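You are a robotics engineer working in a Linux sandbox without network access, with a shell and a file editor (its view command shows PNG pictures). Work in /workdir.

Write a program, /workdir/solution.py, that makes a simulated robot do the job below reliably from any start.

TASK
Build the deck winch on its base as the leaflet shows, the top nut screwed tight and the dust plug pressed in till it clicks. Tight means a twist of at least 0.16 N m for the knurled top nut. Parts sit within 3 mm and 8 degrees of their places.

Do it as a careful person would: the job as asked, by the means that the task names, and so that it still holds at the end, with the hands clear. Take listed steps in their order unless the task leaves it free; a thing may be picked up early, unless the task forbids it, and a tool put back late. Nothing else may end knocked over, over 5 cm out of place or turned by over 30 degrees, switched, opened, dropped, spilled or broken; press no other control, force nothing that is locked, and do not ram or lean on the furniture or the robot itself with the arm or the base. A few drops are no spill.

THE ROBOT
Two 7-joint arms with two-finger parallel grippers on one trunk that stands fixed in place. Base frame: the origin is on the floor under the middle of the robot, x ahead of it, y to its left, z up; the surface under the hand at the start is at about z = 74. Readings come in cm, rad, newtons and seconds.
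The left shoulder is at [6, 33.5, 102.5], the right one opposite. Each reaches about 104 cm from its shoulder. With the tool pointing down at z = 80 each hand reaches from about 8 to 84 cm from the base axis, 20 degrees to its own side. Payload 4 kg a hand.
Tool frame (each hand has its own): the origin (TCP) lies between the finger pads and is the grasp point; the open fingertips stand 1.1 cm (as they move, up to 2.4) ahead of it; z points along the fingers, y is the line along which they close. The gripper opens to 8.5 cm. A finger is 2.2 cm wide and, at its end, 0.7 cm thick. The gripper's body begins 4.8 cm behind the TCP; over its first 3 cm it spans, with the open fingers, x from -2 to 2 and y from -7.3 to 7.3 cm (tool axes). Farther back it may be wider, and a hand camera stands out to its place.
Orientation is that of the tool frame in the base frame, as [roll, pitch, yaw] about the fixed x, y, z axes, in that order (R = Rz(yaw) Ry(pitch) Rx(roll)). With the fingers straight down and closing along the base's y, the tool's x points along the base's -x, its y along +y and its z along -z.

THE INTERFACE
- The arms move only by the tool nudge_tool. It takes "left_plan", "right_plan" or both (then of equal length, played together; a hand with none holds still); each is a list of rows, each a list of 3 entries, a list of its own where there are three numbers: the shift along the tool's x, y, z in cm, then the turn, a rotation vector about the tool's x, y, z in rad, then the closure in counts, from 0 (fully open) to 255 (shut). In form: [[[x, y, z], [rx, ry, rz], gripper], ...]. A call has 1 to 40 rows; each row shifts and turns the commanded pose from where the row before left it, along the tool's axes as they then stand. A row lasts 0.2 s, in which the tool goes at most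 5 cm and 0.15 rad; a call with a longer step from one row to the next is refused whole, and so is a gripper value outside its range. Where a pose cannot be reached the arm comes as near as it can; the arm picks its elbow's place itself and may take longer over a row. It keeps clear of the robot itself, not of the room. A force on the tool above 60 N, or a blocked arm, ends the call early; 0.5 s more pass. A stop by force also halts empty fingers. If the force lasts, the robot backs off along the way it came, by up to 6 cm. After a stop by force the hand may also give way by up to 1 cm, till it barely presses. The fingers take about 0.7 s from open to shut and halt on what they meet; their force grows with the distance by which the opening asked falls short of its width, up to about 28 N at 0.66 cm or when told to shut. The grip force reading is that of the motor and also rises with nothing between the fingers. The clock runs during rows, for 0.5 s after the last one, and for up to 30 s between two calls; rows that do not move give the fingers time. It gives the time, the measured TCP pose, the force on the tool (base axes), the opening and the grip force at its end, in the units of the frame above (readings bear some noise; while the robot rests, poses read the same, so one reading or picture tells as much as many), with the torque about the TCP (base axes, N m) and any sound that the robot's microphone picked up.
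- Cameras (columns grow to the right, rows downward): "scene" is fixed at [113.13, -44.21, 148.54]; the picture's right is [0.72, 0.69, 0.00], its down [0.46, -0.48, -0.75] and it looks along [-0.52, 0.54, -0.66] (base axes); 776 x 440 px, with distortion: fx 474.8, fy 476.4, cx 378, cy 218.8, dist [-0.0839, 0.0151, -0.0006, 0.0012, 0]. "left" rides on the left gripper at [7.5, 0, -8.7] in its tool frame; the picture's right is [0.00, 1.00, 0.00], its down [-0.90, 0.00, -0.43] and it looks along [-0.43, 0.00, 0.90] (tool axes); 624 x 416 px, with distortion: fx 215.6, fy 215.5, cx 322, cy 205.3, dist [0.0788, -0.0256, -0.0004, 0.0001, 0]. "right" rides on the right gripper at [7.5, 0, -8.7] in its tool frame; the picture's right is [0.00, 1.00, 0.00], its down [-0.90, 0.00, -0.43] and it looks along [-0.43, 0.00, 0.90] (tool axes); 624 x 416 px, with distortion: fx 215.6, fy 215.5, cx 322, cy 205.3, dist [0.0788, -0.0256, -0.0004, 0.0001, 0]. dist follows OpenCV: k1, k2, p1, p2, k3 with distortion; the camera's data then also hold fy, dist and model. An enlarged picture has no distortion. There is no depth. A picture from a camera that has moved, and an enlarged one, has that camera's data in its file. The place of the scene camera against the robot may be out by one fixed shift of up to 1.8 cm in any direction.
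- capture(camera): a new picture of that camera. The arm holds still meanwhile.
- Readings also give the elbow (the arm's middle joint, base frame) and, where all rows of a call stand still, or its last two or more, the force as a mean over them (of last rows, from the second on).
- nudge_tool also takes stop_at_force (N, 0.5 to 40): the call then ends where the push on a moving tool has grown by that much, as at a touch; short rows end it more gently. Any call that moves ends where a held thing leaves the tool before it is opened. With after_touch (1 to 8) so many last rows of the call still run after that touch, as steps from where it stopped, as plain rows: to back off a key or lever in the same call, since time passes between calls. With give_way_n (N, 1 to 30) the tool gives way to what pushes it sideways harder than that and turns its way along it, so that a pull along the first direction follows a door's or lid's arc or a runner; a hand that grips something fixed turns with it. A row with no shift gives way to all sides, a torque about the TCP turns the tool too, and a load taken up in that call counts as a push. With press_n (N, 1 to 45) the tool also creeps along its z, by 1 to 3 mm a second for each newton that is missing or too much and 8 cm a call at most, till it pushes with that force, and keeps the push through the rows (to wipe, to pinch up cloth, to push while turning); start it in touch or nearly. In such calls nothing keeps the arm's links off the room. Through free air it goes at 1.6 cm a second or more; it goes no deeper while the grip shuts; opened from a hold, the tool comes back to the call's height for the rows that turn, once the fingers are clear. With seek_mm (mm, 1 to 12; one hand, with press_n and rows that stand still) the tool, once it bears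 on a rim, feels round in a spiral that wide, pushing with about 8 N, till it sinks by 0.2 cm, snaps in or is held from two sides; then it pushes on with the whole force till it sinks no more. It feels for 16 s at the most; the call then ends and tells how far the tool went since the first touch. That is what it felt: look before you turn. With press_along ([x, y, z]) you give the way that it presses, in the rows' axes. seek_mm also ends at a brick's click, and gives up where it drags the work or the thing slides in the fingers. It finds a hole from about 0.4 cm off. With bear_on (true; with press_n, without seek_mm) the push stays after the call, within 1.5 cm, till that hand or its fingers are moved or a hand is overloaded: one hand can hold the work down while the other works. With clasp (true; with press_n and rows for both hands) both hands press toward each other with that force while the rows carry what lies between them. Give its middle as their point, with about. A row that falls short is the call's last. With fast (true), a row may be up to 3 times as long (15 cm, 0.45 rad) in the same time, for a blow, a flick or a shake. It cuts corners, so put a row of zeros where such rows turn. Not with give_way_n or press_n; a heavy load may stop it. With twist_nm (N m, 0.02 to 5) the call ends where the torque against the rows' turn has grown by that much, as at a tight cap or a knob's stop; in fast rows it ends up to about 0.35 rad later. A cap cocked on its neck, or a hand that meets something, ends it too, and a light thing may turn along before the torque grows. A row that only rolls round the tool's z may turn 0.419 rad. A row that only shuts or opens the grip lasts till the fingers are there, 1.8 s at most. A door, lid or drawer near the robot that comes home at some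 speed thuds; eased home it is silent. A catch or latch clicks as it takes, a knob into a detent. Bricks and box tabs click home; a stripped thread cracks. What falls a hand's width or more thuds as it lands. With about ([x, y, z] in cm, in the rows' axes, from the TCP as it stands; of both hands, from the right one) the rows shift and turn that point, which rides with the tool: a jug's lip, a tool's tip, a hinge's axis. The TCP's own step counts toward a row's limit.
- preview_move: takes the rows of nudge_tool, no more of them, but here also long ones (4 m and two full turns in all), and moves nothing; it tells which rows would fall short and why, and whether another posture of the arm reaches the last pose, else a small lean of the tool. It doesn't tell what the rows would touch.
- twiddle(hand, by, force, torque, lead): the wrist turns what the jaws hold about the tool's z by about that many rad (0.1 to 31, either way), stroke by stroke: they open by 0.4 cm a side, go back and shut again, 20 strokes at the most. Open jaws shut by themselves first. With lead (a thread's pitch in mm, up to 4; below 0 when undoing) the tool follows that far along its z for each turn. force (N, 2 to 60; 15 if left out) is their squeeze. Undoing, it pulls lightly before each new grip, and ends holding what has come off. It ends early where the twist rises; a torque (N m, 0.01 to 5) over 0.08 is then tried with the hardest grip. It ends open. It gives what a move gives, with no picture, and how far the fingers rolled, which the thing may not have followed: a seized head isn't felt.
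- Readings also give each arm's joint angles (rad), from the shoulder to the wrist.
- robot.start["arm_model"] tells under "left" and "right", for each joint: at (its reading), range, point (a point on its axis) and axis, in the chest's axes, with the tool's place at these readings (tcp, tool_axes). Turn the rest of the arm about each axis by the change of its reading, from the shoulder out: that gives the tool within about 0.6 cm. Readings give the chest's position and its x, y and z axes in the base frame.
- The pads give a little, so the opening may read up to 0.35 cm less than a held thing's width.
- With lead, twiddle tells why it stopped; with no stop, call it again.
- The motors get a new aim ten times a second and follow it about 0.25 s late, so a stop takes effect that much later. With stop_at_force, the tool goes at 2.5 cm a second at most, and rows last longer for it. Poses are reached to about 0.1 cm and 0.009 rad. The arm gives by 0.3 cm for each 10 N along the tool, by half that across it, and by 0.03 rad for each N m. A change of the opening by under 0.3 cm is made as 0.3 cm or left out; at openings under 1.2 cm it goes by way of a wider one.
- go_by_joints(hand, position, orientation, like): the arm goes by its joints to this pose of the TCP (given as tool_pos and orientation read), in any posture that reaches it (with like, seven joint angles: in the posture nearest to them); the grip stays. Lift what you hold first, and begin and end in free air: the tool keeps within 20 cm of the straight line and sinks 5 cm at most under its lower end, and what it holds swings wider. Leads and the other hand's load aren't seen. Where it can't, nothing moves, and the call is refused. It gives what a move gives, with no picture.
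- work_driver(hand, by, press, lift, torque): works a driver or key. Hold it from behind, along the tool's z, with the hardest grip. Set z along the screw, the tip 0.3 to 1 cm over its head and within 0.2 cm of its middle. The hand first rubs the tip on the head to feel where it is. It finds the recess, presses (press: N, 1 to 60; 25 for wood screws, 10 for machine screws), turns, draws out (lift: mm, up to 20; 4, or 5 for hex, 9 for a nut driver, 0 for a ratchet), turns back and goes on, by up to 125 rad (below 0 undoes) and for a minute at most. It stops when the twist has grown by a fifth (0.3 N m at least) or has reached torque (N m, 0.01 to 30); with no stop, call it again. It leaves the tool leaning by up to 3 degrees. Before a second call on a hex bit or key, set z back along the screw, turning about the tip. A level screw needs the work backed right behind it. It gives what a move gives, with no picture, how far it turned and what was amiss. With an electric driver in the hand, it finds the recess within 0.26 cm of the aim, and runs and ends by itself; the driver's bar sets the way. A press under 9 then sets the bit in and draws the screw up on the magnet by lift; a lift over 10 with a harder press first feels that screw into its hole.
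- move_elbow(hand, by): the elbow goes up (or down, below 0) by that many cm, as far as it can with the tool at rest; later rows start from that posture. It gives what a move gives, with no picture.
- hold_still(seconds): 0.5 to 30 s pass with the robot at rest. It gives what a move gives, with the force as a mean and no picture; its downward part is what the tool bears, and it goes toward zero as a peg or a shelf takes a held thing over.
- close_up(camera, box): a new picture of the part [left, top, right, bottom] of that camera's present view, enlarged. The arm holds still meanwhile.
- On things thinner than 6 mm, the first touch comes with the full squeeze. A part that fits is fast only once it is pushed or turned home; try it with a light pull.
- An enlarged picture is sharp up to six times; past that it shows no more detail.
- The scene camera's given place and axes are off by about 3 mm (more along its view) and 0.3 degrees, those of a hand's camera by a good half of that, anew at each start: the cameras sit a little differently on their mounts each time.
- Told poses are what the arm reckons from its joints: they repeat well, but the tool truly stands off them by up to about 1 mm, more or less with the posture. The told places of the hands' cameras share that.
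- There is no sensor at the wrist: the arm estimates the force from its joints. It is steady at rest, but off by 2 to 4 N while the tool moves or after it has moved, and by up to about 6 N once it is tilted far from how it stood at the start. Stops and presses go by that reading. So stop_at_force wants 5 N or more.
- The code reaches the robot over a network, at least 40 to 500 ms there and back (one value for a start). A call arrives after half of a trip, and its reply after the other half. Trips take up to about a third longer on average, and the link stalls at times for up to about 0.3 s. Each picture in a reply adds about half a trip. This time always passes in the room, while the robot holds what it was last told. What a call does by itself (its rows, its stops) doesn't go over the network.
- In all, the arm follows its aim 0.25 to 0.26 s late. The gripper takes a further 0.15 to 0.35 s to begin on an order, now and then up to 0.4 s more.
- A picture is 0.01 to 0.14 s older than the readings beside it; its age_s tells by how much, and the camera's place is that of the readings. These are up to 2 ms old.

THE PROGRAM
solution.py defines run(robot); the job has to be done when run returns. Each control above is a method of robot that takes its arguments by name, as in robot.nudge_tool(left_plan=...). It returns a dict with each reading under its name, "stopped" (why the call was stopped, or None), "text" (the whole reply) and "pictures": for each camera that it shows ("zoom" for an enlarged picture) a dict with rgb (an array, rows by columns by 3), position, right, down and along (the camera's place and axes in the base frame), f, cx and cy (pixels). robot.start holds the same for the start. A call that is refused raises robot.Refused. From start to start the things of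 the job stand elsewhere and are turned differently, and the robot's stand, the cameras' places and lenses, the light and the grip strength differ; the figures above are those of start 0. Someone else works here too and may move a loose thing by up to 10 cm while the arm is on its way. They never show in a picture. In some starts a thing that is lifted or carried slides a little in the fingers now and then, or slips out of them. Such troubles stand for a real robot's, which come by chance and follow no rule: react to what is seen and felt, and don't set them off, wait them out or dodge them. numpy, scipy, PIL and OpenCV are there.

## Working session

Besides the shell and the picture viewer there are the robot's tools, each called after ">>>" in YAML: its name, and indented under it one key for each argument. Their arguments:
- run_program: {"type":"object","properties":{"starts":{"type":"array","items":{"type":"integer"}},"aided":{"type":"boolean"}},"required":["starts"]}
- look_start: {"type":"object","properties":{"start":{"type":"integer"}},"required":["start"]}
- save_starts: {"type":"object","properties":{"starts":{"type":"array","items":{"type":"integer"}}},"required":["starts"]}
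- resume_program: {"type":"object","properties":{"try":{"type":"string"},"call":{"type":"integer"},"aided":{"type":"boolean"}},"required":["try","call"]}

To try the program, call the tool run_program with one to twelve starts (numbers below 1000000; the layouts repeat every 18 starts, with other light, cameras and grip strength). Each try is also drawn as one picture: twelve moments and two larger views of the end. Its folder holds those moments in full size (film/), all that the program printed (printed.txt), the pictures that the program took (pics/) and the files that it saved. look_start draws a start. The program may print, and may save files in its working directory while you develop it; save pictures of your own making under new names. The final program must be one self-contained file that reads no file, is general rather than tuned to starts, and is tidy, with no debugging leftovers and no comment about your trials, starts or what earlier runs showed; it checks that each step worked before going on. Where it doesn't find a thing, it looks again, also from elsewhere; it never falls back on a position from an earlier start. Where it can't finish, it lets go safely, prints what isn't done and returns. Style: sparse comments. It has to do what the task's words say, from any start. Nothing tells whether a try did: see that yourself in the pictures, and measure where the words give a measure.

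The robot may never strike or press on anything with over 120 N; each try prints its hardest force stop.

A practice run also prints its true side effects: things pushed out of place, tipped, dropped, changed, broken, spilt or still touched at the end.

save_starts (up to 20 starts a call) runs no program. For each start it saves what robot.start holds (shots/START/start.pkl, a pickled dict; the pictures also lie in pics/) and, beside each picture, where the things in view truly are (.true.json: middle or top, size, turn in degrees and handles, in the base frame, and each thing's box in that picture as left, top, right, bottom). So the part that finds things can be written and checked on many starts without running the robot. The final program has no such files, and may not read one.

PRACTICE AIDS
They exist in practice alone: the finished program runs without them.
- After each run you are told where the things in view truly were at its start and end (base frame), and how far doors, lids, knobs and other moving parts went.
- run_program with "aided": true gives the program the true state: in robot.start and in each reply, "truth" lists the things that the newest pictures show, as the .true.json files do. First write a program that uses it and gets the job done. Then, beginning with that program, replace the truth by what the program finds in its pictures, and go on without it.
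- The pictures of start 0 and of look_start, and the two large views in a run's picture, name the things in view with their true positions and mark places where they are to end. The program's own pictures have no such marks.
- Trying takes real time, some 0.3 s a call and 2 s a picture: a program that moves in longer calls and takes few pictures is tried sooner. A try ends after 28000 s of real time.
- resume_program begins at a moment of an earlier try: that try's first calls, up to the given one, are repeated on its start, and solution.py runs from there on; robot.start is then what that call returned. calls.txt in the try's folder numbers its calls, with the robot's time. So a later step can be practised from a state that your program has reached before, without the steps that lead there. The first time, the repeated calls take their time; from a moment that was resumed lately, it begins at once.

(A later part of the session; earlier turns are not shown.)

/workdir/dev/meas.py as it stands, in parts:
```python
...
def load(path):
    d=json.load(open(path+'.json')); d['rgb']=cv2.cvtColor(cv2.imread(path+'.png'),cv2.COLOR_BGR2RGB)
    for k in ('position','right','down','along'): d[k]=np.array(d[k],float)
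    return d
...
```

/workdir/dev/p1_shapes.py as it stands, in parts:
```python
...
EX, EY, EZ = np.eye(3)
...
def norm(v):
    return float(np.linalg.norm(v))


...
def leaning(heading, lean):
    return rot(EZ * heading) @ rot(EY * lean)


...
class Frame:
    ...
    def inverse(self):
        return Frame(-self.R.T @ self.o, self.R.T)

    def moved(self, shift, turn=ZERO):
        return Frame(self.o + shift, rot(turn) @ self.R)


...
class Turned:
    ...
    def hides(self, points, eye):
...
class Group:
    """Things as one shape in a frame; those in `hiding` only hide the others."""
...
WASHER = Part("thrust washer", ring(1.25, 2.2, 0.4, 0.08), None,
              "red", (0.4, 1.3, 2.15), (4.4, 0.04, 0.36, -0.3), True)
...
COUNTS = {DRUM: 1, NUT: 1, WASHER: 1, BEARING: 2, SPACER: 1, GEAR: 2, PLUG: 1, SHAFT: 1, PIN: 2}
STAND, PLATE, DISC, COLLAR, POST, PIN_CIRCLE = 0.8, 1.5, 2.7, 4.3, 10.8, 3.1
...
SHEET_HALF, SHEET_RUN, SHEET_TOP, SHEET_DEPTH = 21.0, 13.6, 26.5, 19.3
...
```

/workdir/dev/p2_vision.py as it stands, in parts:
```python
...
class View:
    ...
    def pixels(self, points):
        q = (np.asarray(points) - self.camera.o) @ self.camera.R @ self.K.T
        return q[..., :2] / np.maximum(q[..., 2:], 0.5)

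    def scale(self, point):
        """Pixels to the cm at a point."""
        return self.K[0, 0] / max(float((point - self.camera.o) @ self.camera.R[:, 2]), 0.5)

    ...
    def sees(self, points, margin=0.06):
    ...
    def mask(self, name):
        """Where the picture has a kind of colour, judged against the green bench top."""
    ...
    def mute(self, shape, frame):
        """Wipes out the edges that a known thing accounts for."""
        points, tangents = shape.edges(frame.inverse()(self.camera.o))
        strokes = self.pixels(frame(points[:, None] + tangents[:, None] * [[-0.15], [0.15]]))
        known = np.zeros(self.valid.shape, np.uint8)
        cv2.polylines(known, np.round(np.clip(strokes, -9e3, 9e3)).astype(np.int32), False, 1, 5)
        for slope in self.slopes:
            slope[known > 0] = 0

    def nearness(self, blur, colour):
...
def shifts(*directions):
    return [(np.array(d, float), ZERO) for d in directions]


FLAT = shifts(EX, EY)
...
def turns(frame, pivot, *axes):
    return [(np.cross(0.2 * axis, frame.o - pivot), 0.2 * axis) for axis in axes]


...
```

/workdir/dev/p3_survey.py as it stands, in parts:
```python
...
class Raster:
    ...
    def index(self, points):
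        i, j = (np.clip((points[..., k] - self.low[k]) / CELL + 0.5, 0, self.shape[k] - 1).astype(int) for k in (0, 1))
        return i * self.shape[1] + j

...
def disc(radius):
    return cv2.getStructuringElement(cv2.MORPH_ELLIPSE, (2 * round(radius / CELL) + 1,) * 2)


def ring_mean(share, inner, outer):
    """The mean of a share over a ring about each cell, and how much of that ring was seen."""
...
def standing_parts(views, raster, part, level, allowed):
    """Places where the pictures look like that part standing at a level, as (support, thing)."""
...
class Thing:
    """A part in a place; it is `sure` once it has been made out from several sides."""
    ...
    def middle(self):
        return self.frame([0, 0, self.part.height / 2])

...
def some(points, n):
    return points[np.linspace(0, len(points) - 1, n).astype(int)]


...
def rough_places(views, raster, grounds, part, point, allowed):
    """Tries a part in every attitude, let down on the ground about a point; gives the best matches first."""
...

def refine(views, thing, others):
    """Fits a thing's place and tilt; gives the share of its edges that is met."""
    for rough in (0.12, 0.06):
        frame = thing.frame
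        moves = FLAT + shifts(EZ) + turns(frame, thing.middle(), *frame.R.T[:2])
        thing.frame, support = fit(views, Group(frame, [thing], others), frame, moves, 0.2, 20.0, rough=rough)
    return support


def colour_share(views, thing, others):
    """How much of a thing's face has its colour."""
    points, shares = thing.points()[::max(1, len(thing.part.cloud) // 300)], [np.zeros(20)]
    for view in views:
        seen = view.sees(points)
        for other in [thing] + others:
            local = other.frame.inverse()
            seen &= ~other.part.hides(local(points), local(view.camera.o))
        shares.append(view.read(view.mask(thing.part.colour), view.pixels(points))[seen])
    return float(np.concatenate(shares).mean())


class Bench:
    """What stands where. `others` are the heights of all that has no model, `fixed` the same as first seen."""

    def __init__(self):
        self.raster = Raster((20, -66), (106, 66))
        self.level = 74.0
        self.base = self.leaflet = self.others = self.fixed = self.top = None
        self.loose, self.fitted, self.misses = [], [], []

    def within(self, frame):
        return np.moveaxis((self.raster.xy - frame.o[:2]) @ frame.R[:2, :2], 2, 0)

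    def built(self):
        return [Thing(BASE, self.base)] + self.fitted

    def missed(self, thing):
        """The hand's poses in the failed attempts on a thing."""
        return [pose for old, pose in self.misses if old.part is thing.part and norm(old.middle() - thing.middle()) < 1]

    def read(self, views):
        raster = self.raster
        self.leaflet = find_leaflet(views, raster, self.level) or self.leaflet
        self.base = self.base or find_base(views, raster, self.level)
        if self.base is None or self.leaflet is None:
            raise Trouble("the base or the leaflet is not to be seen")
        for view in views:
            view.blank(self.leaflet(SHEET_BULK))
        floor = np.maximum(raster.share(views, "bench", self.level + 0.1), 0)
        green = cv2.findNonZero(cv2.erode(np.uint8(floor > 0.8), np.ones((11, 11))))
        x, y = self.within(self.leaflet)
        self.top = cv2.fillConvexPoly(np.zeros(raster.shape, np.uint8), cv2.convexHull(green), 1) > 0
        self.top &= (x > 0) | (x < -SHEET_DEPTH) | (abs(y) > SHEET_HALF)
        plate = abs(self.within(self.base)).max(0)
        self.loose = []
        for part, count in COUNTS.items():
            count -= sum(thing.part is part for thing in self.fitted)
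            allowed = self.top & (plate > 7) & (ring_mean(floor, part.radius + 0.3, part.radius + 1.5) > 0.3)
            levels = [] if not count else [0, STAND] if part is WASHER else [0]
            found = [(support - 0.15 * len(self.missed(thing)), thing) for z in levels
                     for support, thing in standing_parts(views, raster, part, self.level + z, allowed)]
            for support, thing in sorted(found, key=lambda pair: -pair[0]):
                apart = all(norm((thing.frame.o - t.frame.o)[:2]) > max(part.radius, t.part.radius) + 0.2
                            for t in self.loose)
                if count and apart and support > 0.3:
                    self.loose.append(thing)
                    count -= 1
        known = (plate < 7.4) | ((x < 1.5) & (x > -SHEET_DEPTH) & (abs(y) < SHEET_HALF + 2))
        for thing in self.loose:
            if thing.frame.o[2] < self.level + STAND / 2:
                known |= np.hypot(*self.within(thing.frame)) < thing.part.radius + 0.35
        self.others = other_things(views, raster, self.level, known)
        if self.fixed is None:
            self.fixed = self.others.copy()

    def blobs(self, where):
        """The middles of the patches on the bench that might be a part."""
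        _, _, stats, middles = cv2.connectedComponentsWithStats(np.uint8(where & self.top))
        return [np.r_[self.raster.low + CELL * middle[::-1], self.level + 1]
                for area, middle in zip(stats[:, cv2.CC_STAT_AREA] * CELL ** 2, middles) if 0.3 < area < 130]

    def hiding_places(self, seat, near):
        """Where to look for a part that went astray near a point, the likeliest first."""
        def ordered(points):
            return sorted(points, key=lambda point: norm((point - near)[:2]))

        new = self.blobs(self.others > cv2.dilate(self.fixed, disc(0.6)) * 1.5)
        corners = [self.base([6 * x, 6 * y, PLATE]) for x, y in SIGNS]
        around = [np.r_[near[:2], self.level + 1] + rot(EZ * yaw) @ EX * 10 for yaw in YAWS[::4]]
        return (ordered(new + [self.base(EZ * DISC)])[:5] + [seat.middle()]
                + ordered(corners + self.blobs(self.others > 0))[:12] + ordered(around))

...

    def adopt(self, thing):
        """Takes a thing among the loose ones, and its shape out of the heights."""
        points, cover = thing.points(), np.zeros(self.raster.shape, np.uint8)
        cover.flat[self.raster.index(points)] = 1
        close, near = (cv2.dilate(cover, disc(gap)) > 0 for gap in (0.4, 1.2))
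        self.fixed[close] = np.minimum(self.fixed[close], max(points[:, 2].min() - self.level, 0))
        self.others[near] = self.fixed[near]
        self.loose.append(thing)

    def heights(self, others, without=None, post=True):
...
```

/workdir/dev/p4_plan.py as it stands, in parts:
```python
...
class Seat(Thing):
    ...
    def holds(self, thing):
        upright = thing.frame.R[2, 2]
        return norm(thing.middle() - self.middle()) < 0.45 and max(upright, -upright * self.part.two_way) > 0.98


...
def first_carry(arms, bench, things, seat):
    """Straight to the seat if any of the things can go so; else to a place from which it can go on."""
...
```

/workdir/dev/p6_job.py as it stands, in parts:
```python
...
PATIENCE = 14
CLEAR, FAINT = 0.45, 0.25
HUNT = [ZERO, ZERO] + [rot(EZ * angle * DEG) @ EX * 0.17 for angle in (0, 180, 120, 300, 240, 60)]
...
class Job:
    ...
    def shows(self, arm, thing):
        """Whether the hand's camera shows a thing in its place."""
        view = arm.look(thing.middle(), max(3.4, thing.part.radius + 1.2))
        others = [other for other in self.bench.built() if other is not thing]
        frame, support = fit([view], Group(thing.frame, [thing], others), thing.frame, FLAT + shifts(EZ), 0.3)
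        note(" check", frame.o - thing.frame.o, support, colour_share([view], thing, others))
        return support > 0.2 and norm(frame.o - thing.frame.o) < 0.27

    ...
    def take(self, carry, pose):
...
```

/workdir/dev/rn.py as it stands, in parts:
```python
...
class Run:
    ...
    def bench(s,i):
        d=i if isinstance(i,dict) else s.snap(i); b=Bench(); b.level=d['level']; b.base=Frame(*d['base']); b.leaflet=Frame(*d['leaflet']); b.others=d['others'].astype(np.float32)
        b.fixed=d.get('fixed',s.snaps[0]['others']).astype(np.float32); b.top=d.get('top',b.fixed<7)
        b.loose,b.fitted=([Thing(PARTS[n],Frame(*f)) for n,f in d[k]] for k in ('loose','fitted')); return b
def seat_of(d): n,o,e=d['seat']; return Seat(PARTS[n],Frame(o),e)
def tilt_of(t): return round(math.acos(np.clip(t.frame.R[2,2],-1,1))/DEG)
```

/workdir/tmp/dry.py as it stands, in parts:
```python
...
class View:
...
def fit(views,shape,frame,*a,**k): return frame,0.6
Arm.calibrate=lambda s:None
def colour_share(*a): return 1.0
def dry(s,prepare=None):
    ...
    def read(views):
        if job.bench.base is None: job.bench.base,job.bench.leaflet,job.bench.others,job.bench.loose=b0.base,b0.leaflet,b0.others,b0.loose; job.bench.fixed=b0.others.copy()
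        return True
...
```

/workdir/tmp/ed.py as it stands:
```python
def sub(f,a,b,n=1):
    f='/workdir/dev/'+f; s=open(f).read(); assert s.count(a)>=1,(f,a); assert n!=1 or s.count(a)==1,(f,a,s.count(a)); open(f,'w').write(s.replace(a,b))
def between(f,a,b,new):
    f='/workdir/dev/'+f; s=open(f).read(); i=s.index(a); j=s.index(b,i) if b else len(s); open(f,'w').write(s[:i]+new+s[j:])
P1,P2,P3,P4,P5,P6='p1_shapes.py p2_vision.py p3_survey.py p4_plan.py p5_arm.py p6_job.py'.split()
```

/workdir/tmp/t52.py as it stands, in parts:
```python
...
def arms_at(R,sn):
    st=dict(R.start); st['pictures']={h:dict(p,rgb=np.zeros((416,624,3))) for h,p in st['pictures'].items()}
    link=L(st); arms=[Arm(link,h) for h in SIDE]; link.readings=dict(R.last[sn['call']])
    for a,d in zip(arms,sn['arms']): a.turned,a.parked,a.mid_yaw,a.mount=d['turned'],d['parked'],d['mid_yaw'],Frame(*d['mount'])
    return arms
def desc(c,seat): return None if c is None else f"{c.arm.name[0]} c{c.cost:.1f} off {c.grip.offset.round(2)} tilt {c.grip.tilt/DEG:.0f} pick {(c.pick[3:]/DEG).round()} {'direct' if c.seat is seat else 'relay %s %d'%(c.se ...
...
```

```bash
cd /workdir && python3 - <<'E'
exec(open('tmp/ed.py').read())
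sub(P2,'''        """Wipes out the edges that a known thing accounts for."""''','''        """Wipes out the edges that a known thing accounts for, and the colours along them."""''')
sub(P2,'''        for slope in self.slopes:
            slope[known > 0] = 0
''','''        self.mask("free")
        for image in self.slopes + list(self.masks.values()):
            image[known > 0] = 0
''')
between(P3,"def refine(","class Bench:",'''def refine(views, thing, others):
    """Fits a thing's place and tilt; gives the share of its edges that is met."""
    for rough in (0.12, 0.06):
        frame = thing.frame
        moves = FLAT + shifts(EZ) + turns(frame, thing.middle(), *frame.R.T[:2])
        thing.frame, support = fit(views, Group(frame, [thing], others), frame, moves, 0.2, 20.0, rough=rough)
    return support


def settle(thing, raster, ground):
    """Lets a thing that was found nearly at rest come to rest."""
    part, (x, y, z), middle = thing.part, thing.frame.R[:, 2], thing.middle()
    for lean in (0, part.lying, math.pi):
        if abs(math.atan2(math.hypot(x, y), z) - lean) < 0.15 / part.size:
            R = leaning(math.atan2(y, x), lean)
            thing.frame = Frame(middle - R[:, 2] * part.height / 2, R)
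    gap = (thing.points()[:, 2] - ground.take(raster.index(thing.points()))).min()
    thing.frame = thing.frame.moved(-EZ * gap * (abs(gap) < 0.35))


def contrast(views, thing, others):
    """How much more of a thing's colour there is within its outline than about it."""
    points, inside, outside = some(thing.points(), 300), [np.zeros(20)], [np.zeros(20)]
    for view in views:
        seen, colour, uv = view.sees(points), view.mask(thing.part.colour), view.pixels(points)
        for other in others:
            local = other.frame.inverse()
            seen &= ~other.part.hides(local(points), local(view.camera.o))
        about = cv2.fillConvexPoly(np.ones(colour.shape, np.uint8), cv2.convexHull(np.int32(np.clip(uv, -9e3, 9e3))), 0)
        away = cv2.distanceTransform(about, cv2.DIST_L2, 3) / view.scale(thing.middle())
        inside.append(view.read(colour, uv)[seen])
        outside.append(colour[(away > 0.15) & (away < 0.5) & (view.mask("free") > 0)])
    return float(np.concatenate(inside).mean() - np.concatenate(outside).mean())


''')
between(P3,"        green = cv2.findNonZero(","        plate = abs(self.within",'''        x, y = self.within(self.leaflet)
        sheet = (x < 1.5) & (x > -SHEET_DEPTH) & (abs(y) < SHEET_HALF + 2)
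        labels = cv2.connectedComponents(np.pad(np.uint8((floor < 0.3) & ~sheet), 1, constant_values=1))[1]
        self.top = cv2.dilate(np.uint8(labels == labels[0, 0]), disc(2.5))[1:-1, 1:-1] == 0
        self.top &= (x > 0) | ~sheet
''')
between(P3,"        self.loose = []\n        for part, count in COUNTS","        for thing in self.loose:\n            if thing.frame.o[2] <",'''        self.loose, self.doubtful = [], []
        for part, count in COUNTS.items():
            count -= sum(thing.part is part for thing in self.fitted)
            allowed = self.top & (plate > 7) & (ring_mean(floor, part.radius + 0.3, part.radius + 1.5) > 0.3)
            levels = [] if not count else [0, STAND] if part is WASHER else [0]
            found = [(support - 0.15 * len(self.missed(thing)), thing) for z in levels
                     for support, thing in standing_parts(views, raster, part, self.level + z, allowed)]
            for support, thing in sorted(found, key=lambda pair: -pair[0]):
                if count and all(norm((thing.frame.o - t.frame.o)[:2]) > max(part.radius, t.part.radius) + 0.2
                                 for t in self.loose):
                    (self.loose if support > 0.33 else self.doubtful).append(thing)
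                    count -= support > 0.33
        known = (plate < 7.4) | sheet
''')
sub(P3,"self.loose, self.fitted, self.misses = [], [], []","self.loose, self.doubtful, self.fitted, self.misses = [], [], [], []")
between(P3,"        return (ordered(new +","    def adopt(",'''        doubtful = [thing.middle() for thing in self.doubtful if thing.part is seat.part]
        return (ordered(new + [self.base(EZ * DISC)])[:5] + [seat.middle()] + doubtful[:3]
                + ordered(corners + self.blobs(self.others > 0))[:12] + ordered(around))

    def identify(self, views, seat, point):
        """The best match for a part in close pictures of a point, be it on its seat, as (likeness, thing)."""
        part, raster, built = seat.part, self.raster, self.built()
        for view in views:
            view.mute(Group(self.base, built + self.loose), self.base)
        grounds = [self.heights(self.fixed), self.heights(0 * self.fixed)]
        allowed = self.top & (np.hypot(*self.within(Frame(point))) < 9)
        things = rough_places(views, raster, grounds, part, point, allowed) if allowed.sum() > 100 else []
        things += [Thing(part, seat.frame, True)] * (norm(seat.middle() - point) < 9)
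        found = [(0.0, None)]
        for thing in things:
            support = refine(views, thing, built)
            settle(thing, raster, grounds[1])
            sunk = np.mean(thing.points()[:, 2] < self.level + self.fixed.take(raster.index(thing.points())) - 0.2)
            if all(norm(thing.middle() - other.middle()) > 0.5 for other in self.loose + self.fitted):
                likeness = support * contrast(views, thing, built) * (1 - 0.5 * sunk) + 0.05 * seat.holds(thing)
                found.append((likeness * 0.7 ** len(self.missed(thing)), thing))
        return max(found, key=lambda pair: pair[0])

''')
sub(P6,"CLEAR, FAINT = 0.45, 0.25","CLEAR, FAINT = 0.18, 0.09")
sub(P6,"colour_share([view], thing, others)","contrast([view], thing, others)")
E
sed -i 's/def colour_share/def contrast/' tmp/dry.py
cat > tmp/t59.py <<'E'
"""identify + plan on the recorded cases"""
exec(open('/workdir/tmp/t52.py').read().split("if __name__")[0])
cv2.setNumThreads(1)
def note(*a): pass
k=int(sys.argv[1]); D=pickle.load(open('tmp/feat0.pkl','rb'))+pickle.load(open('tmp/feat1.pkl','rb'))
def sc(c):
    col=np.array(c['col']); w=col[:,0]/max(col[:,0].sum(),1e-6); return c['sup']*(col[:,1]-col[:,2])@w
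D=sorted([o for o in D if o['near'] or max(map(sc,o['cands']),default=0)>0.11],key=lambda o:(o['run'],o['call']))[k::2]; R=None; out=[]
for o in D:
    if R is None or not R.dir.endswith('/'+o['run']): R=Run(o['run'])
    sn=[s for s in R.snaps if s['call']==o['call'] and s['label']=='identify'][0]; b=R.bench(sn); seat=seat_of(sn)
    like,t=b.identify([R.view(i) for i in sn['views']],seat,sn['point'])
    if t is None: continue
    err=min([(round(norm(t.middle()-m),2),tt) for m,tt in o['far']],default=None); plan=''
    if like>0.17 and not seat.holds(t):
        b.adopt(t); plan=desc(first_carry(arms_at(R,sn),b,[t],seat),seat)
    print(o['run'][9:],o['call'],o['part'][-7:],f"{like:.2f}",t.middle().round(1),tilt_of(t),err,'SEAT'*int(seat.holds(t)),plan,flush=True)
E
export OMP_NUM_THREADS=1 OPENBLAS_NUM_THREADS=1; python3 tmp/t59.py 0 > tmp/f0.txt 2>&1 & python3 tmp/t59.py 1 > tmp/f1.txt 2>&1; wait; cat tmp/f0.txt tmp/f1.txt | sort -k1,1n -k2,2n | sed 's/  */ /g' | cut -c1-150
```

```text
1 100 ear pin 0.18 [ 38.4 -11.5 74.4] 90 (0.1, 90) r c9.3 off [-2. 0. 3.17] tilt -36 pick [-275. 54.] relay [ 50. -22. 74.] 0
1 134 ear pin 0.20 [ 38.7 -11.5 74.4] 90 (0.24, 90) r c9.0 off [-2. 0. 3.17] tilt -36 pick [-276. 54.] relay [ 50. -22. 74.] 0
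1 172 ear pin 0.07 [49.9 21.9 75. ] 60 (35.33, 90) 
1 188 ear pin 0.08 [56.4 23.9 74.2] 90 (39.65, 90) 
1 266 ear pin 0.20 [ 38.7 -11.5 74.4] 90 (0.21, 90) r c8.9 off [-2. 0. 3.17] tilt -36 pick [-274. 54.] relay [ 50. -22. 74.] 0
1 310 ear pin 0.07 [49.9 21.9 75. ] 61 (35.31, 90) 
1 326 ear pin 0.08 [56.4 23.9 74.1] 90 (39.66, 90) 
1 432 gear 0.38 [ 66.8 -16.5 75.4] 90 (0.14, 90) l c13.5 off [-1.54 0. 2.66] tilt -48 pick [80. 42.] relay [43. 3. 74.] 0
1 457 gear 0.38 [ 66.9 -16.6 75.4] 90 (0.27, 90) l c13.6 off [-1.54 0. 2.66] tilt -48 pick [80. 42.] relay [43. 3. 74.] 0
1 688 e shaft 0.11 [ 55.9 -28.3 74.9] 96 (0.25, 85) 
1 782 e shaft 0.28 [ 55.9 -28.1 74.9] 85 (0.14, 85) None
1 788 e shaft 0.13 [ 55.9 -28. 75.1] 100 (0.18, 85) 
2 171 gear 0.34 [61.3 -4.8 74.6] 0 (0.06, 0) l c1.8 off [-0.5 0. 2.79] tilt -12 pick [270. -12.] direct
2 382 gear 0.11 [64.3 20.2 76.1] 0 (0.05, 2) 
2 520 gear 0.13 [64.3 20.2 76.1] 0 (0.05, 2) 
2 691 gear 0.12 [64.3 20.2 76.1] 0 (0.06, 2) 
2 816 gear 0.13 [64.3 20.2 76.1] 0 (0.05, 2) 
2 1088 spacer 0.04 [60.3 8.6 75.1] 78 (10.15, 0) 
2 1124 spacer 0.06 [68. 12.3 81.3] 6 (0.66, 0) SEAT 
2 1233 spacer 0.06 [68. 12.2 81.2] 0 (0.54, 0) SEAT 
2 1369 bearing 0.34 [60.6 5.2 75.8] 37 (0.09, 37) r c4.2 off [-0.3 0. 2.75] tilt -24 pick [-146. 13.] direct
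3 123 gear 0.26 [68.8 7.8 74.6] 0 (0.03, 0) l c2.4 off [-0.5 0. 2.79] tilt -12 pick [270. -12.] direct
3 487 bearing 0.09 [ 62. -11.9 79.1] 0 (0.11, 0) 
3 521 bearing 0.11 [ 62. -12. 79.2] 0 (0.05, 0) 
3 527 bearing 0.18 [ 82.9 -15.5 75.8] 90 (0.14, 90) r c5.5 off [-1.49 0. 2.71] tilt -48 pick [-223. 42.] direct
3 601 bearing 0.15 [ 62. -12. 79.3] 0 (0.13, 0) SEAT 
3 750 spacer 0.20 [64.2 -8.5 78. ] 27 (0.14, 154) r c4.9 off [0.31 0. 2.66] tilt 24 pick [-162. -3.] direct
3 806 spacer 0.19 [64.2 -8.5 78. ] 27 (0.14, 154) r c4.9 off [0.31 0. 2.66] tilt 24 pick [-161. -3.] direct
3 828 spacer 0.17 [64.3 -8.5 78. ] 26 (0.12, 154) r c5.0 off [0.31 0. 2.66] tilt 24 pick [-162. -2.] direct
3 840 spacer 0.15 [64.3 -8.5 78. ] 27 (0.12, 154) 
3 879 bearing 0.17 [ 82.9 -15.5 75.8] 90 (0.14, 90) r c6.2 off [-1.49 0. 2.86] tilt -48 pick [-223. 42.] direct
3 941 bearing 0.16 [ 82.6 -15.4 75.9] 83 (0.41, 90) 
3 1006 bearing 0.27 [80.7 -6.9 75.8] 90 (0.06, 90) l c4.6 off [-1.08 0. 2.43] tilt -36 pick [121. 54.] direct
3 1110 bearing 0.21 [80.7 -7. 75.8] 90 (0.05, 90) l c4.8 off [-0.79 0. 2.83] tilt -36 pick [121. 54.] direct
4 145 ear pin 0.07 [57. 16.3 74.4] 90 (26.91, 0) 
4 151 ear pin 0.10 [56.1 2.4 75. ] 90 (13.69, 0) 
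4 264 ear pin 0.06 [65.8 19.8 74.1] 90 (33.57, 0) 
4 270 ear pin 0.06 [56.3 17.1 75. ] 57 (27.5, 0) 
4 282 ear pin 0.09 [56.1 2.4 75. ] 90 (13.76, 0) 
4 368 ear pin 0.07 [56.2 17.2 74.7] 74 (27.59, 0) 
4 445 ear pin 0.12 [55. 2.4 75. ] 90 (13.21, 0) 
4 722 bearing 0.16 [ 62. -12. 79.2] 5 (0.05, 0) SEAT 
4 744 spacer 0.05 [ 62. -11.6 81.1] 6 (0.55, 0) SEAT 
4 778 spacer 0.06 [ 62.3 -12.2 81. ] 0 (0.44, 0) SEAT 
4 991 e shaft 0.32 [ 59.5 -24.9 75. ] 85 (0.11, 85) r c5.1 off [-1.93 0. 6.72] tilt -60 pick [-95. 25.] direct
4 1019 e shaft 0.27 [ 59.8 -25. 75.2] 81 (0.46, 85) r c4.1 off [-1.75 0. 7.42] tilt -60 pick [-91. 21.] direct
4 1067 e shaft 0.32 [ 59.6 -24.9 75. ] 85 (0.14, 85) r c5.0 off [-1.93 0. 6.72] tilt -60 pick [-95. 25.] direct
4 1171 st plug 0.47 [61.7 21.1 75. ] 50 (0.14, 50) None
4 1207 st plug 0.49 [61.7 21.1 75. ] 50 (0.15, 50) None
5 319 spacer 0.06 [68. 17.4 81.3] 7 (0.74, 0) SEAT 
5 353 spacer 0.06 [68.2 17.4 81.1] 7 (0.64, 0) SEAT 
5 523 bearing 0.26 [84.2 -8.5 75.8] 90 (0.05, 90) r c5.4 off [1.26 0. 2.33] tilt 41 pick [ -1. -49.] direct
5 710 e shaft 0.29 [74.7 5.1 75. ] 85 (0.05, 85) l c7.1 off [2.13 0. 5.01] tilt 120 pick [191. 35.] relay [57. -0. 75.] 85
5 736 e shaft 0.30 [74.7 5.2 75. ] 85 (0.15, 85) r c6.9 off [2.13 0. 5.01] tilt 120 pick [-166. 35.] relay [ 56. -24. 75.] 85
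5 813 e shaft 0.34 [74.7 5.2 75. ] 85 (0.14, 85) r c8.3 off [1.84 0. 4.71] tilt 120 pick [-167. 35.] relay [57. -0. 75.] 85
5 853 e shaft 0.37 [74.8 5.1 75. ] 85 (0.06, 85) r c7.7 off [1.86 0. 4.48] tilt 135 pick [-169. 50.] relay [57. -7. 75.] 85
6 168 ear pin 0.06 [61.4 17. 74.2] 90 (19.32, 90) 
6 202 ear pin 0.25 [73. 1.6 74.5] 90 (0.15, 90) l c8.9 off [-2. 0. 3.17] tilt -36 pick [98. 54.] relay [48. 5. 74.] 0
6 208 ear pin 0.20 [72.9 1.5 74.5] 90 (0.07, 90) l c9.0 off [-2. 0. 3.17] tilt -36 pick [94. 54.] relay [48. 5. 74.] 0
8 114 ear pin 0.21 [65.2 -3.3 74.5] 90 (0.08, 90) l c9.2 off [-2. 0. 3.17] tilt -36 pick [97. 54.] relay [41. -0. 74.] 0
8 134 ear pin 0.05 [61.5 17. 74.5] 90 (20.59, 90) 
8 140 ear pin 0.07 [54.7 2.3 75.1] 49 (11.9, 90) 
8 270 ear pin 0.18 [65.2 -3.2 74.5] 90 (0.08, 90) l c9.3 off [-2. 0. 3.17] tilt -36 pick [101. 54.] relay [41. -0. 74.] 0
8 305 ear pin 0.07 [61.5 19.2 75.2] 38 (22.71, 90) 
8 311 ear pin 0.07 [56.3 17.1 75.1] 52 (22.17, 90) 
8 323 ear pin 0.11 [64.6 -3.4 74.9] 67 (0.77, 90) 
8 432 ear pin 0.15 [65.2 -3.2 74.9] 66 (0.48, 90) 
8 468 ear pin 0.07 [56.1 17.2 74.5] 90 (22.32, 90) 
8 474 ear pin 0.18 [65. -3.4 74.6] 80 (0.38, 90) r c6.6 off [2.38 0. 1.99] tilt 105 pick [-80. 5.] relay [40. -1. 74.] 90
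8 619 washer 0.39 [62.3 19.6 74.6] 10 (0.17, 10) l c7.3 off [ 0.22 -0. 2.21] tilt -12 pick [126. -3.] direct
8 663 washer 0.47 [60.9 19. 74.8] 14 (0.09, 15) l c4.1 off [0.46 0. 2.26] tilt 12 pick [161. 26.] direct
8 706 washer 0.45 [60.6 17.4 74.8] 14 (0.06, 15) l c2.8 off [-0.46 -0. 1.86] tilt -12 pick [193. 2.] direct
8 852 bearing 0.39 [53. 1.8 75.5] 21 (0.1, 21) r c0.9 off [0. 0. 2.67] tilt 0 pick [-144. 21.] direct
8 931 e shaft 0.28 [ 64.9 -25. 74.9] 85 (0.16, 86) r c3.3 off [1.93 0. 5.78] tilt 90 pick [-199. 5.] relay [41. 4. 75.] 85
8 959 e shaft 0.24 [ 65. -25. 74.8] 85 (0.12, 86) r c4.2 off [1.93 0. 5.78] tilt 90 pick [-201. 5.] relay [41. 4. 75.] 85
8 971 e shaft 0.29 [ 65. -24.9 74.9] 85 (0.03, 86) r c4.1 off [1.93 0. 5.78] tilt 90 pick [-203. 5.] relay [41. 4. 75.] 85
8 1081 drum 0.30 [ 62. -12. 80.3] 0 (0.03, 0) SEAT 
8 1194 st plug 0.59 [59.9 1.5 75. ] 180 (0.11, 180) r c10.8 off [-1.51 0. -0.45] tilt -120 pick [-225. 60.] relay [48. -4. 75.] 90
8 1255 st plug 0.17 [ 62. -12.1 86.4] 0 (0.07, 0) SEAT 
8 1303 st plug 0.02 [ 65. -15. 80.6] 53 (7.11, 0) 
8 1319 st plug 0.16 [ 62. -12.1 86.3] 0 (0.02, 0) SEAT 
8 1397 st plug 0.01 [ 65.8 -13.7 80.8] 101 (6.81, 0) 
11 76 ear pin 0.22 [48.2 12.4 75.3] 0 (0.11, 0) l c3.4 off [-0.51 0. 3.99] tilt -12 pick [270. -12.] direct
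11 142 ear pin 0.21 [48.2 12.4 75.3] 0 (0.11, 0) l c3.4 off [-0.51 0. 3.99] tilt -12 pick [270. -12.] direct
11 209 ear pin 0.20 [48. -6.9 74.5] 90 (0.19, 90) None
11 215 ear pin 0.23 [48. -7.1 74.5] 90 (0.28, 90) r c10.9 off [-2. 0. 3.32] tilt -36 pick [-111. 54.] relay [44. -8. 74.] 0
11 223 ear pin 0.07 [56.4 24. 74.1] 90 (32.02, 90) 
11 229 ear pin 0.26 [47.9 -6.9 74.5] 90 (0.14, 90) r c12.1 off [-2.25 0. 2.6 ] tilt -90 pick [-116. 0.] relay [43. -1. 74.] 90
11 235 ear pin 0.20 [47.8 -6.9 74.5] 90 (0.07, 90) r c8.5 off [-2.25 0. 2.6 ] tilt -90 pick [-111. 0.] relay [43. -1. 74.] 90
11 263 ear pin 0.08 [49.8 22. 75. ] 60 (28.98, 90) 
11 283 ear pin 0.25 [48. -7. 74.5] 90 (0.21, 90) r c8.3 off [-2.25 0. 2.6 ] tilt -90 pick [-115. 0.] relay [43. -1. 74.] 90
11 335 ear pin 0.24 [48. -7. 74.5] 90 (0.2, 90) r c10.8 off [-2. 0. 3.32] tilt -36 pick [-109. 54.] relay [44. -8. 74.] 0
11 347 ear pin 0.29 [47.8 -6.9 74.5] 90 (0.07, 90) r c11.1 off [-2. 0. 3.17] tilt -36 pick [-111. 54.] relay [44. -8. 74.] 0
11 353 ear pin 0.22 [48.1 -7. 74.5] 90 (0.29, 90) None
11 379 ear pin 0.08 [49.9 22. 75. ] 61 (28.94, 90) 
11 385 ear pin 0.06 [51.8 21.3 74.7] 102 (28.5, 90) 
11 399 ear pin 0.23 [47.8 -6.9 74.5] 90 (0.08, 90) r c8.2 off [-2.25 0. 2.6 ] tilt -90 pick [-111. 0.] relay [43. -1. 74.] 90
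11 801 e shaft 0.42 [ 62.8 -16. 75. ] 85 (0.1, 85) r c4.1 off [1.53 0. 6.58] tilt 90 pick [-171. 5.] relay [37. 0. 75.] 85
11 825 e shaft 0.37 [40.7 0.5 75. ] 85 (0.14, 86) r c4.1 off [1.75 0. 7.42] tilt 60 pick [-178. -25.] direct
12 156 gear 0.33 [59.2 5.6 74.6] 0 (0.12, 0) l c1.7 off [-0.7 0. 2.64] tilt 0 pick [270. 0.] direct
12 162 gear 0.31 [64.5 1.5 74.6] 0 (0.04, 0) l c2.3 off [-0.7 0. 2.64] tilt 0 pick [255. 0.] direct
12 168 gear 0.07 [54.2 -3.1 76.8] 81 (10.35, 0) 
12 174 gear 0.30 [59.2 5.6 74.6] 0 (0.09, 0) l c7.0 off [-0.84 0. 3.06] tilt -12 pick [240. -12.] direct
12 180 gear 0.32 [64.5 1.5 74.6] 0 (0.07, 0) l c6.9 off [-0.84 0. 3.06] tilt -12 pick [240. -12.] direct
12 249 gear 0.25 [64.5 1.5 74.6] 0 (0.06, 0) l c7.0 off [-0.84 0. 3.06] tilt -12 pick [240. -12.] direct
12 295 gear 0.31 [64.5 1.5 74.6] 0 (0.06, 0) l c1.8 off [-0.7 0. 2.64] tilt 0 pick [255. 0.] direct
12 354 gear 0.24 [64.5 1.5 74.6] 0 (0.07, 0) l c1.8 off [-0.7 0. 2.64] tilt 0 pick [255. 0.] direct
12 755 e shaft 0.32 [67.1 -8.1 75. ] 85 None r c2.8 off [-1.53 0. 5.78] tilt -90 pick [-34. -5.] relay [ 56. -20. 75.] 85
12 783 e shaft 0.36 [67.1 -8.1 74.9] 85 None r c3.0 off [1.93 0. 5.78] tilt 90 pick [-214. 5.] relay [ 56. -20. 75.] 85
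12 860 e shaft 0.36 [ 56. -23. 75.] 85 None r c4.6 off [1.75 0. 7.42] tilt 60 pick [-180. -25.] direct
12 908 e shaft 0.35 [ 54.1 -23.3 75. ] 85 None r c5.3 off [1.57 0. 7.28] tilt 48 pick [-134. -37.] direct
12 1029 e shaft 0.39 [ 54.7 -22.2 75. ] 85 None r c6.5 off [2.1 0. 7.11] tilt 60 pick [-165. -25.] direct
12 1111 e shaft 0.35 [ 54.6 -22.2 75. ] 85 None r c6.5 off [2.1 0. 7.11] tilt 60 pick [-164. -25.] direct
12 1138 drum 0.54 [ 52.3 -42.6 77.5] 0 None r c0.3 off [0. 0. 6.45] tilt 0 pick [-90. 0.] direct
12 1200 top nut 0.21 [56.8 -8.7 86.2] 49 None r c0.9 off [-0.46 0. 2.4 ] tilt -12 pick [-100. 37.] direct
12 1212 top nut 0.17 [56.8 -8.7 85.9] 49 None r c0.9 off [-0.46 0. 2.4 ] tilt -12 pick [-99. 37.] direct
12 1347 st plug 0.49 [53.2 15.9 75. ] 9 None l c3.2 off [0. 0. 3.66] tilt 0 pick [180. -9.] direct
12 1396 st plug 0.37 [38.3 10.8 75.3] 90 None r c4.2 off [-1.91 0. 2.41] tilt -60 pick [-216. 30.] direct
13 80 ear pin 0.09 [56.1 12.4 74.9] 90 (7.98, 0) 
13 114 ear pin 0.05 [66.6 5.4 76.7] 13 (19.35, 0) 
15 95 ear pin 0.20 [63.6 4.7 74.5] 90 (0.13, 90) None
15 135 ear pin 0.06 [56.4 12. 74.1] 90 (10.2, 90) 
15 141 ear pin 0.09 [51.1 -2.5 74.9] 63 (14.32, 90) 
15 182 ear pin 0.25 [63.6 4.7 74.7] 78 (0.32, 90) None
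15 230 ear pin 0.22 [63.6 4.7 74.5] 90 (0.16, 90) None
15 258 ear pin 0.04 [61.7 13. 74.7] 75 (8.51, 90) 
15 264 ear pin 0.13 [51.1 12.1 74.8] 90 (14.47, 90) 
15 310 ear pin 0.22 [63.6 4.8 74.5] 90 (0.15, 90) None
15 448 gear 0.03 [ 59.5 -20.8 77.6] 74 (2.75, 132) 
15 482 gear 0.06 [ 55.4 -21.3 78.1] 57 (2.26, 132) 
15 488 gear 0.02 [ 58.9 -20.8 78.2] 61 (2.22, 132) 
```

```bash
cd /workdir && cat > tmp/t60.py <<'E'
import glob,re,numpy as np
np.set_printoptions(precision=2,suppress=True,linewidth=200)
rows=[]
for d in sorted(glob.glob('runs/023_*')):
    part=None; L=open(d+'/notes.txt').read().splitlines()
    for i,l in enumerate(L):
        m=re.match(r'\[(\d+)\] take (.*?) (left|right)',l)
        if m: part=m[2]
        if ']  hold' in l:
            v=[float(x) for x in re.findall(r'-?\d+\.\d*',l.split('hold')[1])]; nxt=[x for x in L[i+1:i+4] if 'sink' in x or 'set down' in x][:1]
            rows.append((d[14:],l.split(']')[0][1:],part,v,re.sub(' +',' ',nxt[0].split(']',1)[1])[:60] if nxt else ''))
for p in sorted({r[2] for r in rows}):
    V=np.array([r[3] for r in rows if r[2]==p]); print(p,len(V),'sd',V[:,:4].std(0),'mean',V[:,:4].mean(0),'support',np.percentile(V[:,4],[0,50]))
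for r in rows:
    v=r[3]
    if np.linalg.norm(v[:3])>0.25 or abs(v[3])>2.5 or v[4]<0.3: print(r[0],r[1],r[2],np.array(v),r[4])
E
python3 tmp/t60.py
```

```text
bearing spacer 8 sd [0.03 0.01 0.19 2.54] mean [ 0.03  0.   -0.13 -0.71] support [0.58 0.65]
drive shaft 9 sd [0.13 0.03 0.03 0.23] mean [-0.01  0.01  0.01  0.15] support [0.4 0.5]
drum 5 sd [0.05 0.   0.04 0.24] mean [ 0.03 -0.01 -0.04  0.11] support [0.67 0.74]
dust plug 8 sd [0.07 0.01 0.02 0.28] mean [-0.01 -0.    0.    0.27] support [0.38 0.39]
gear 18 sd [0.09 0.02 0.02 0.22] mean [-0.02 -0.   -0.01  0.07] support [0.17 0.38]
gear pin 13 sd [0.03 0.01 0.01 0.1 ] mean [-0.04  0.    0.02  0.21] support [0.39 0.46]
roller bearing 16 sd [0.05 0.01 0.11 0.49] mean [-0.04  0.   -0.02  0.37] support [0.31 0.46]
thrust washer 4 sd [0.01 0.01 0.02 0.11] mean [-0.01  0.01 -0.   -0.2 ] support [0.56 0.58]
top nut 5 sd [0.03 0.01 0.22 0.11] mean [ 0.01  0.   -0.14  0.28] support [0.53 0.58]
1 469 gear [-0.37 -0.08  0.06 -0.19  0.17  0.17]  set down [-0.12 0.02 0.13] [1.9, 0.5, 0.0]
12 1323 top nut [ 0.01  0.01 -0.59  0.38  0.53  0.33]  sink [-0.02 -0.06 -0.06] True [0.5, -0.9, 0.3] 4.32
15 396 gear [ 0.    0.   -0.04  0.36  0.27  0.27]  set down [-0.01 -0.04 -0.06] [-0.7, 0.3, 4.2]
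5 918 drive shaft [ 0.27  0.05 -0.03 -0.    0.4   0.4 ]  set down [0.03 0. 0. ] [-2.6, -2.0, 1.0]
8 797 bearing spacer [ 0.07 -0.   -0.62 -7.4   0.58  0.35]  sink [ 0. -0.03 -0.15] False [-4.4, -0.1, 5.9] 3.48
8 867 roller bearing [ 0.   -0.   -0.42 -0.33  0.31  0.28]  sink [ 0. -0.01 -0.19] False [0.5, 0.4, 4.1] 3.51
```

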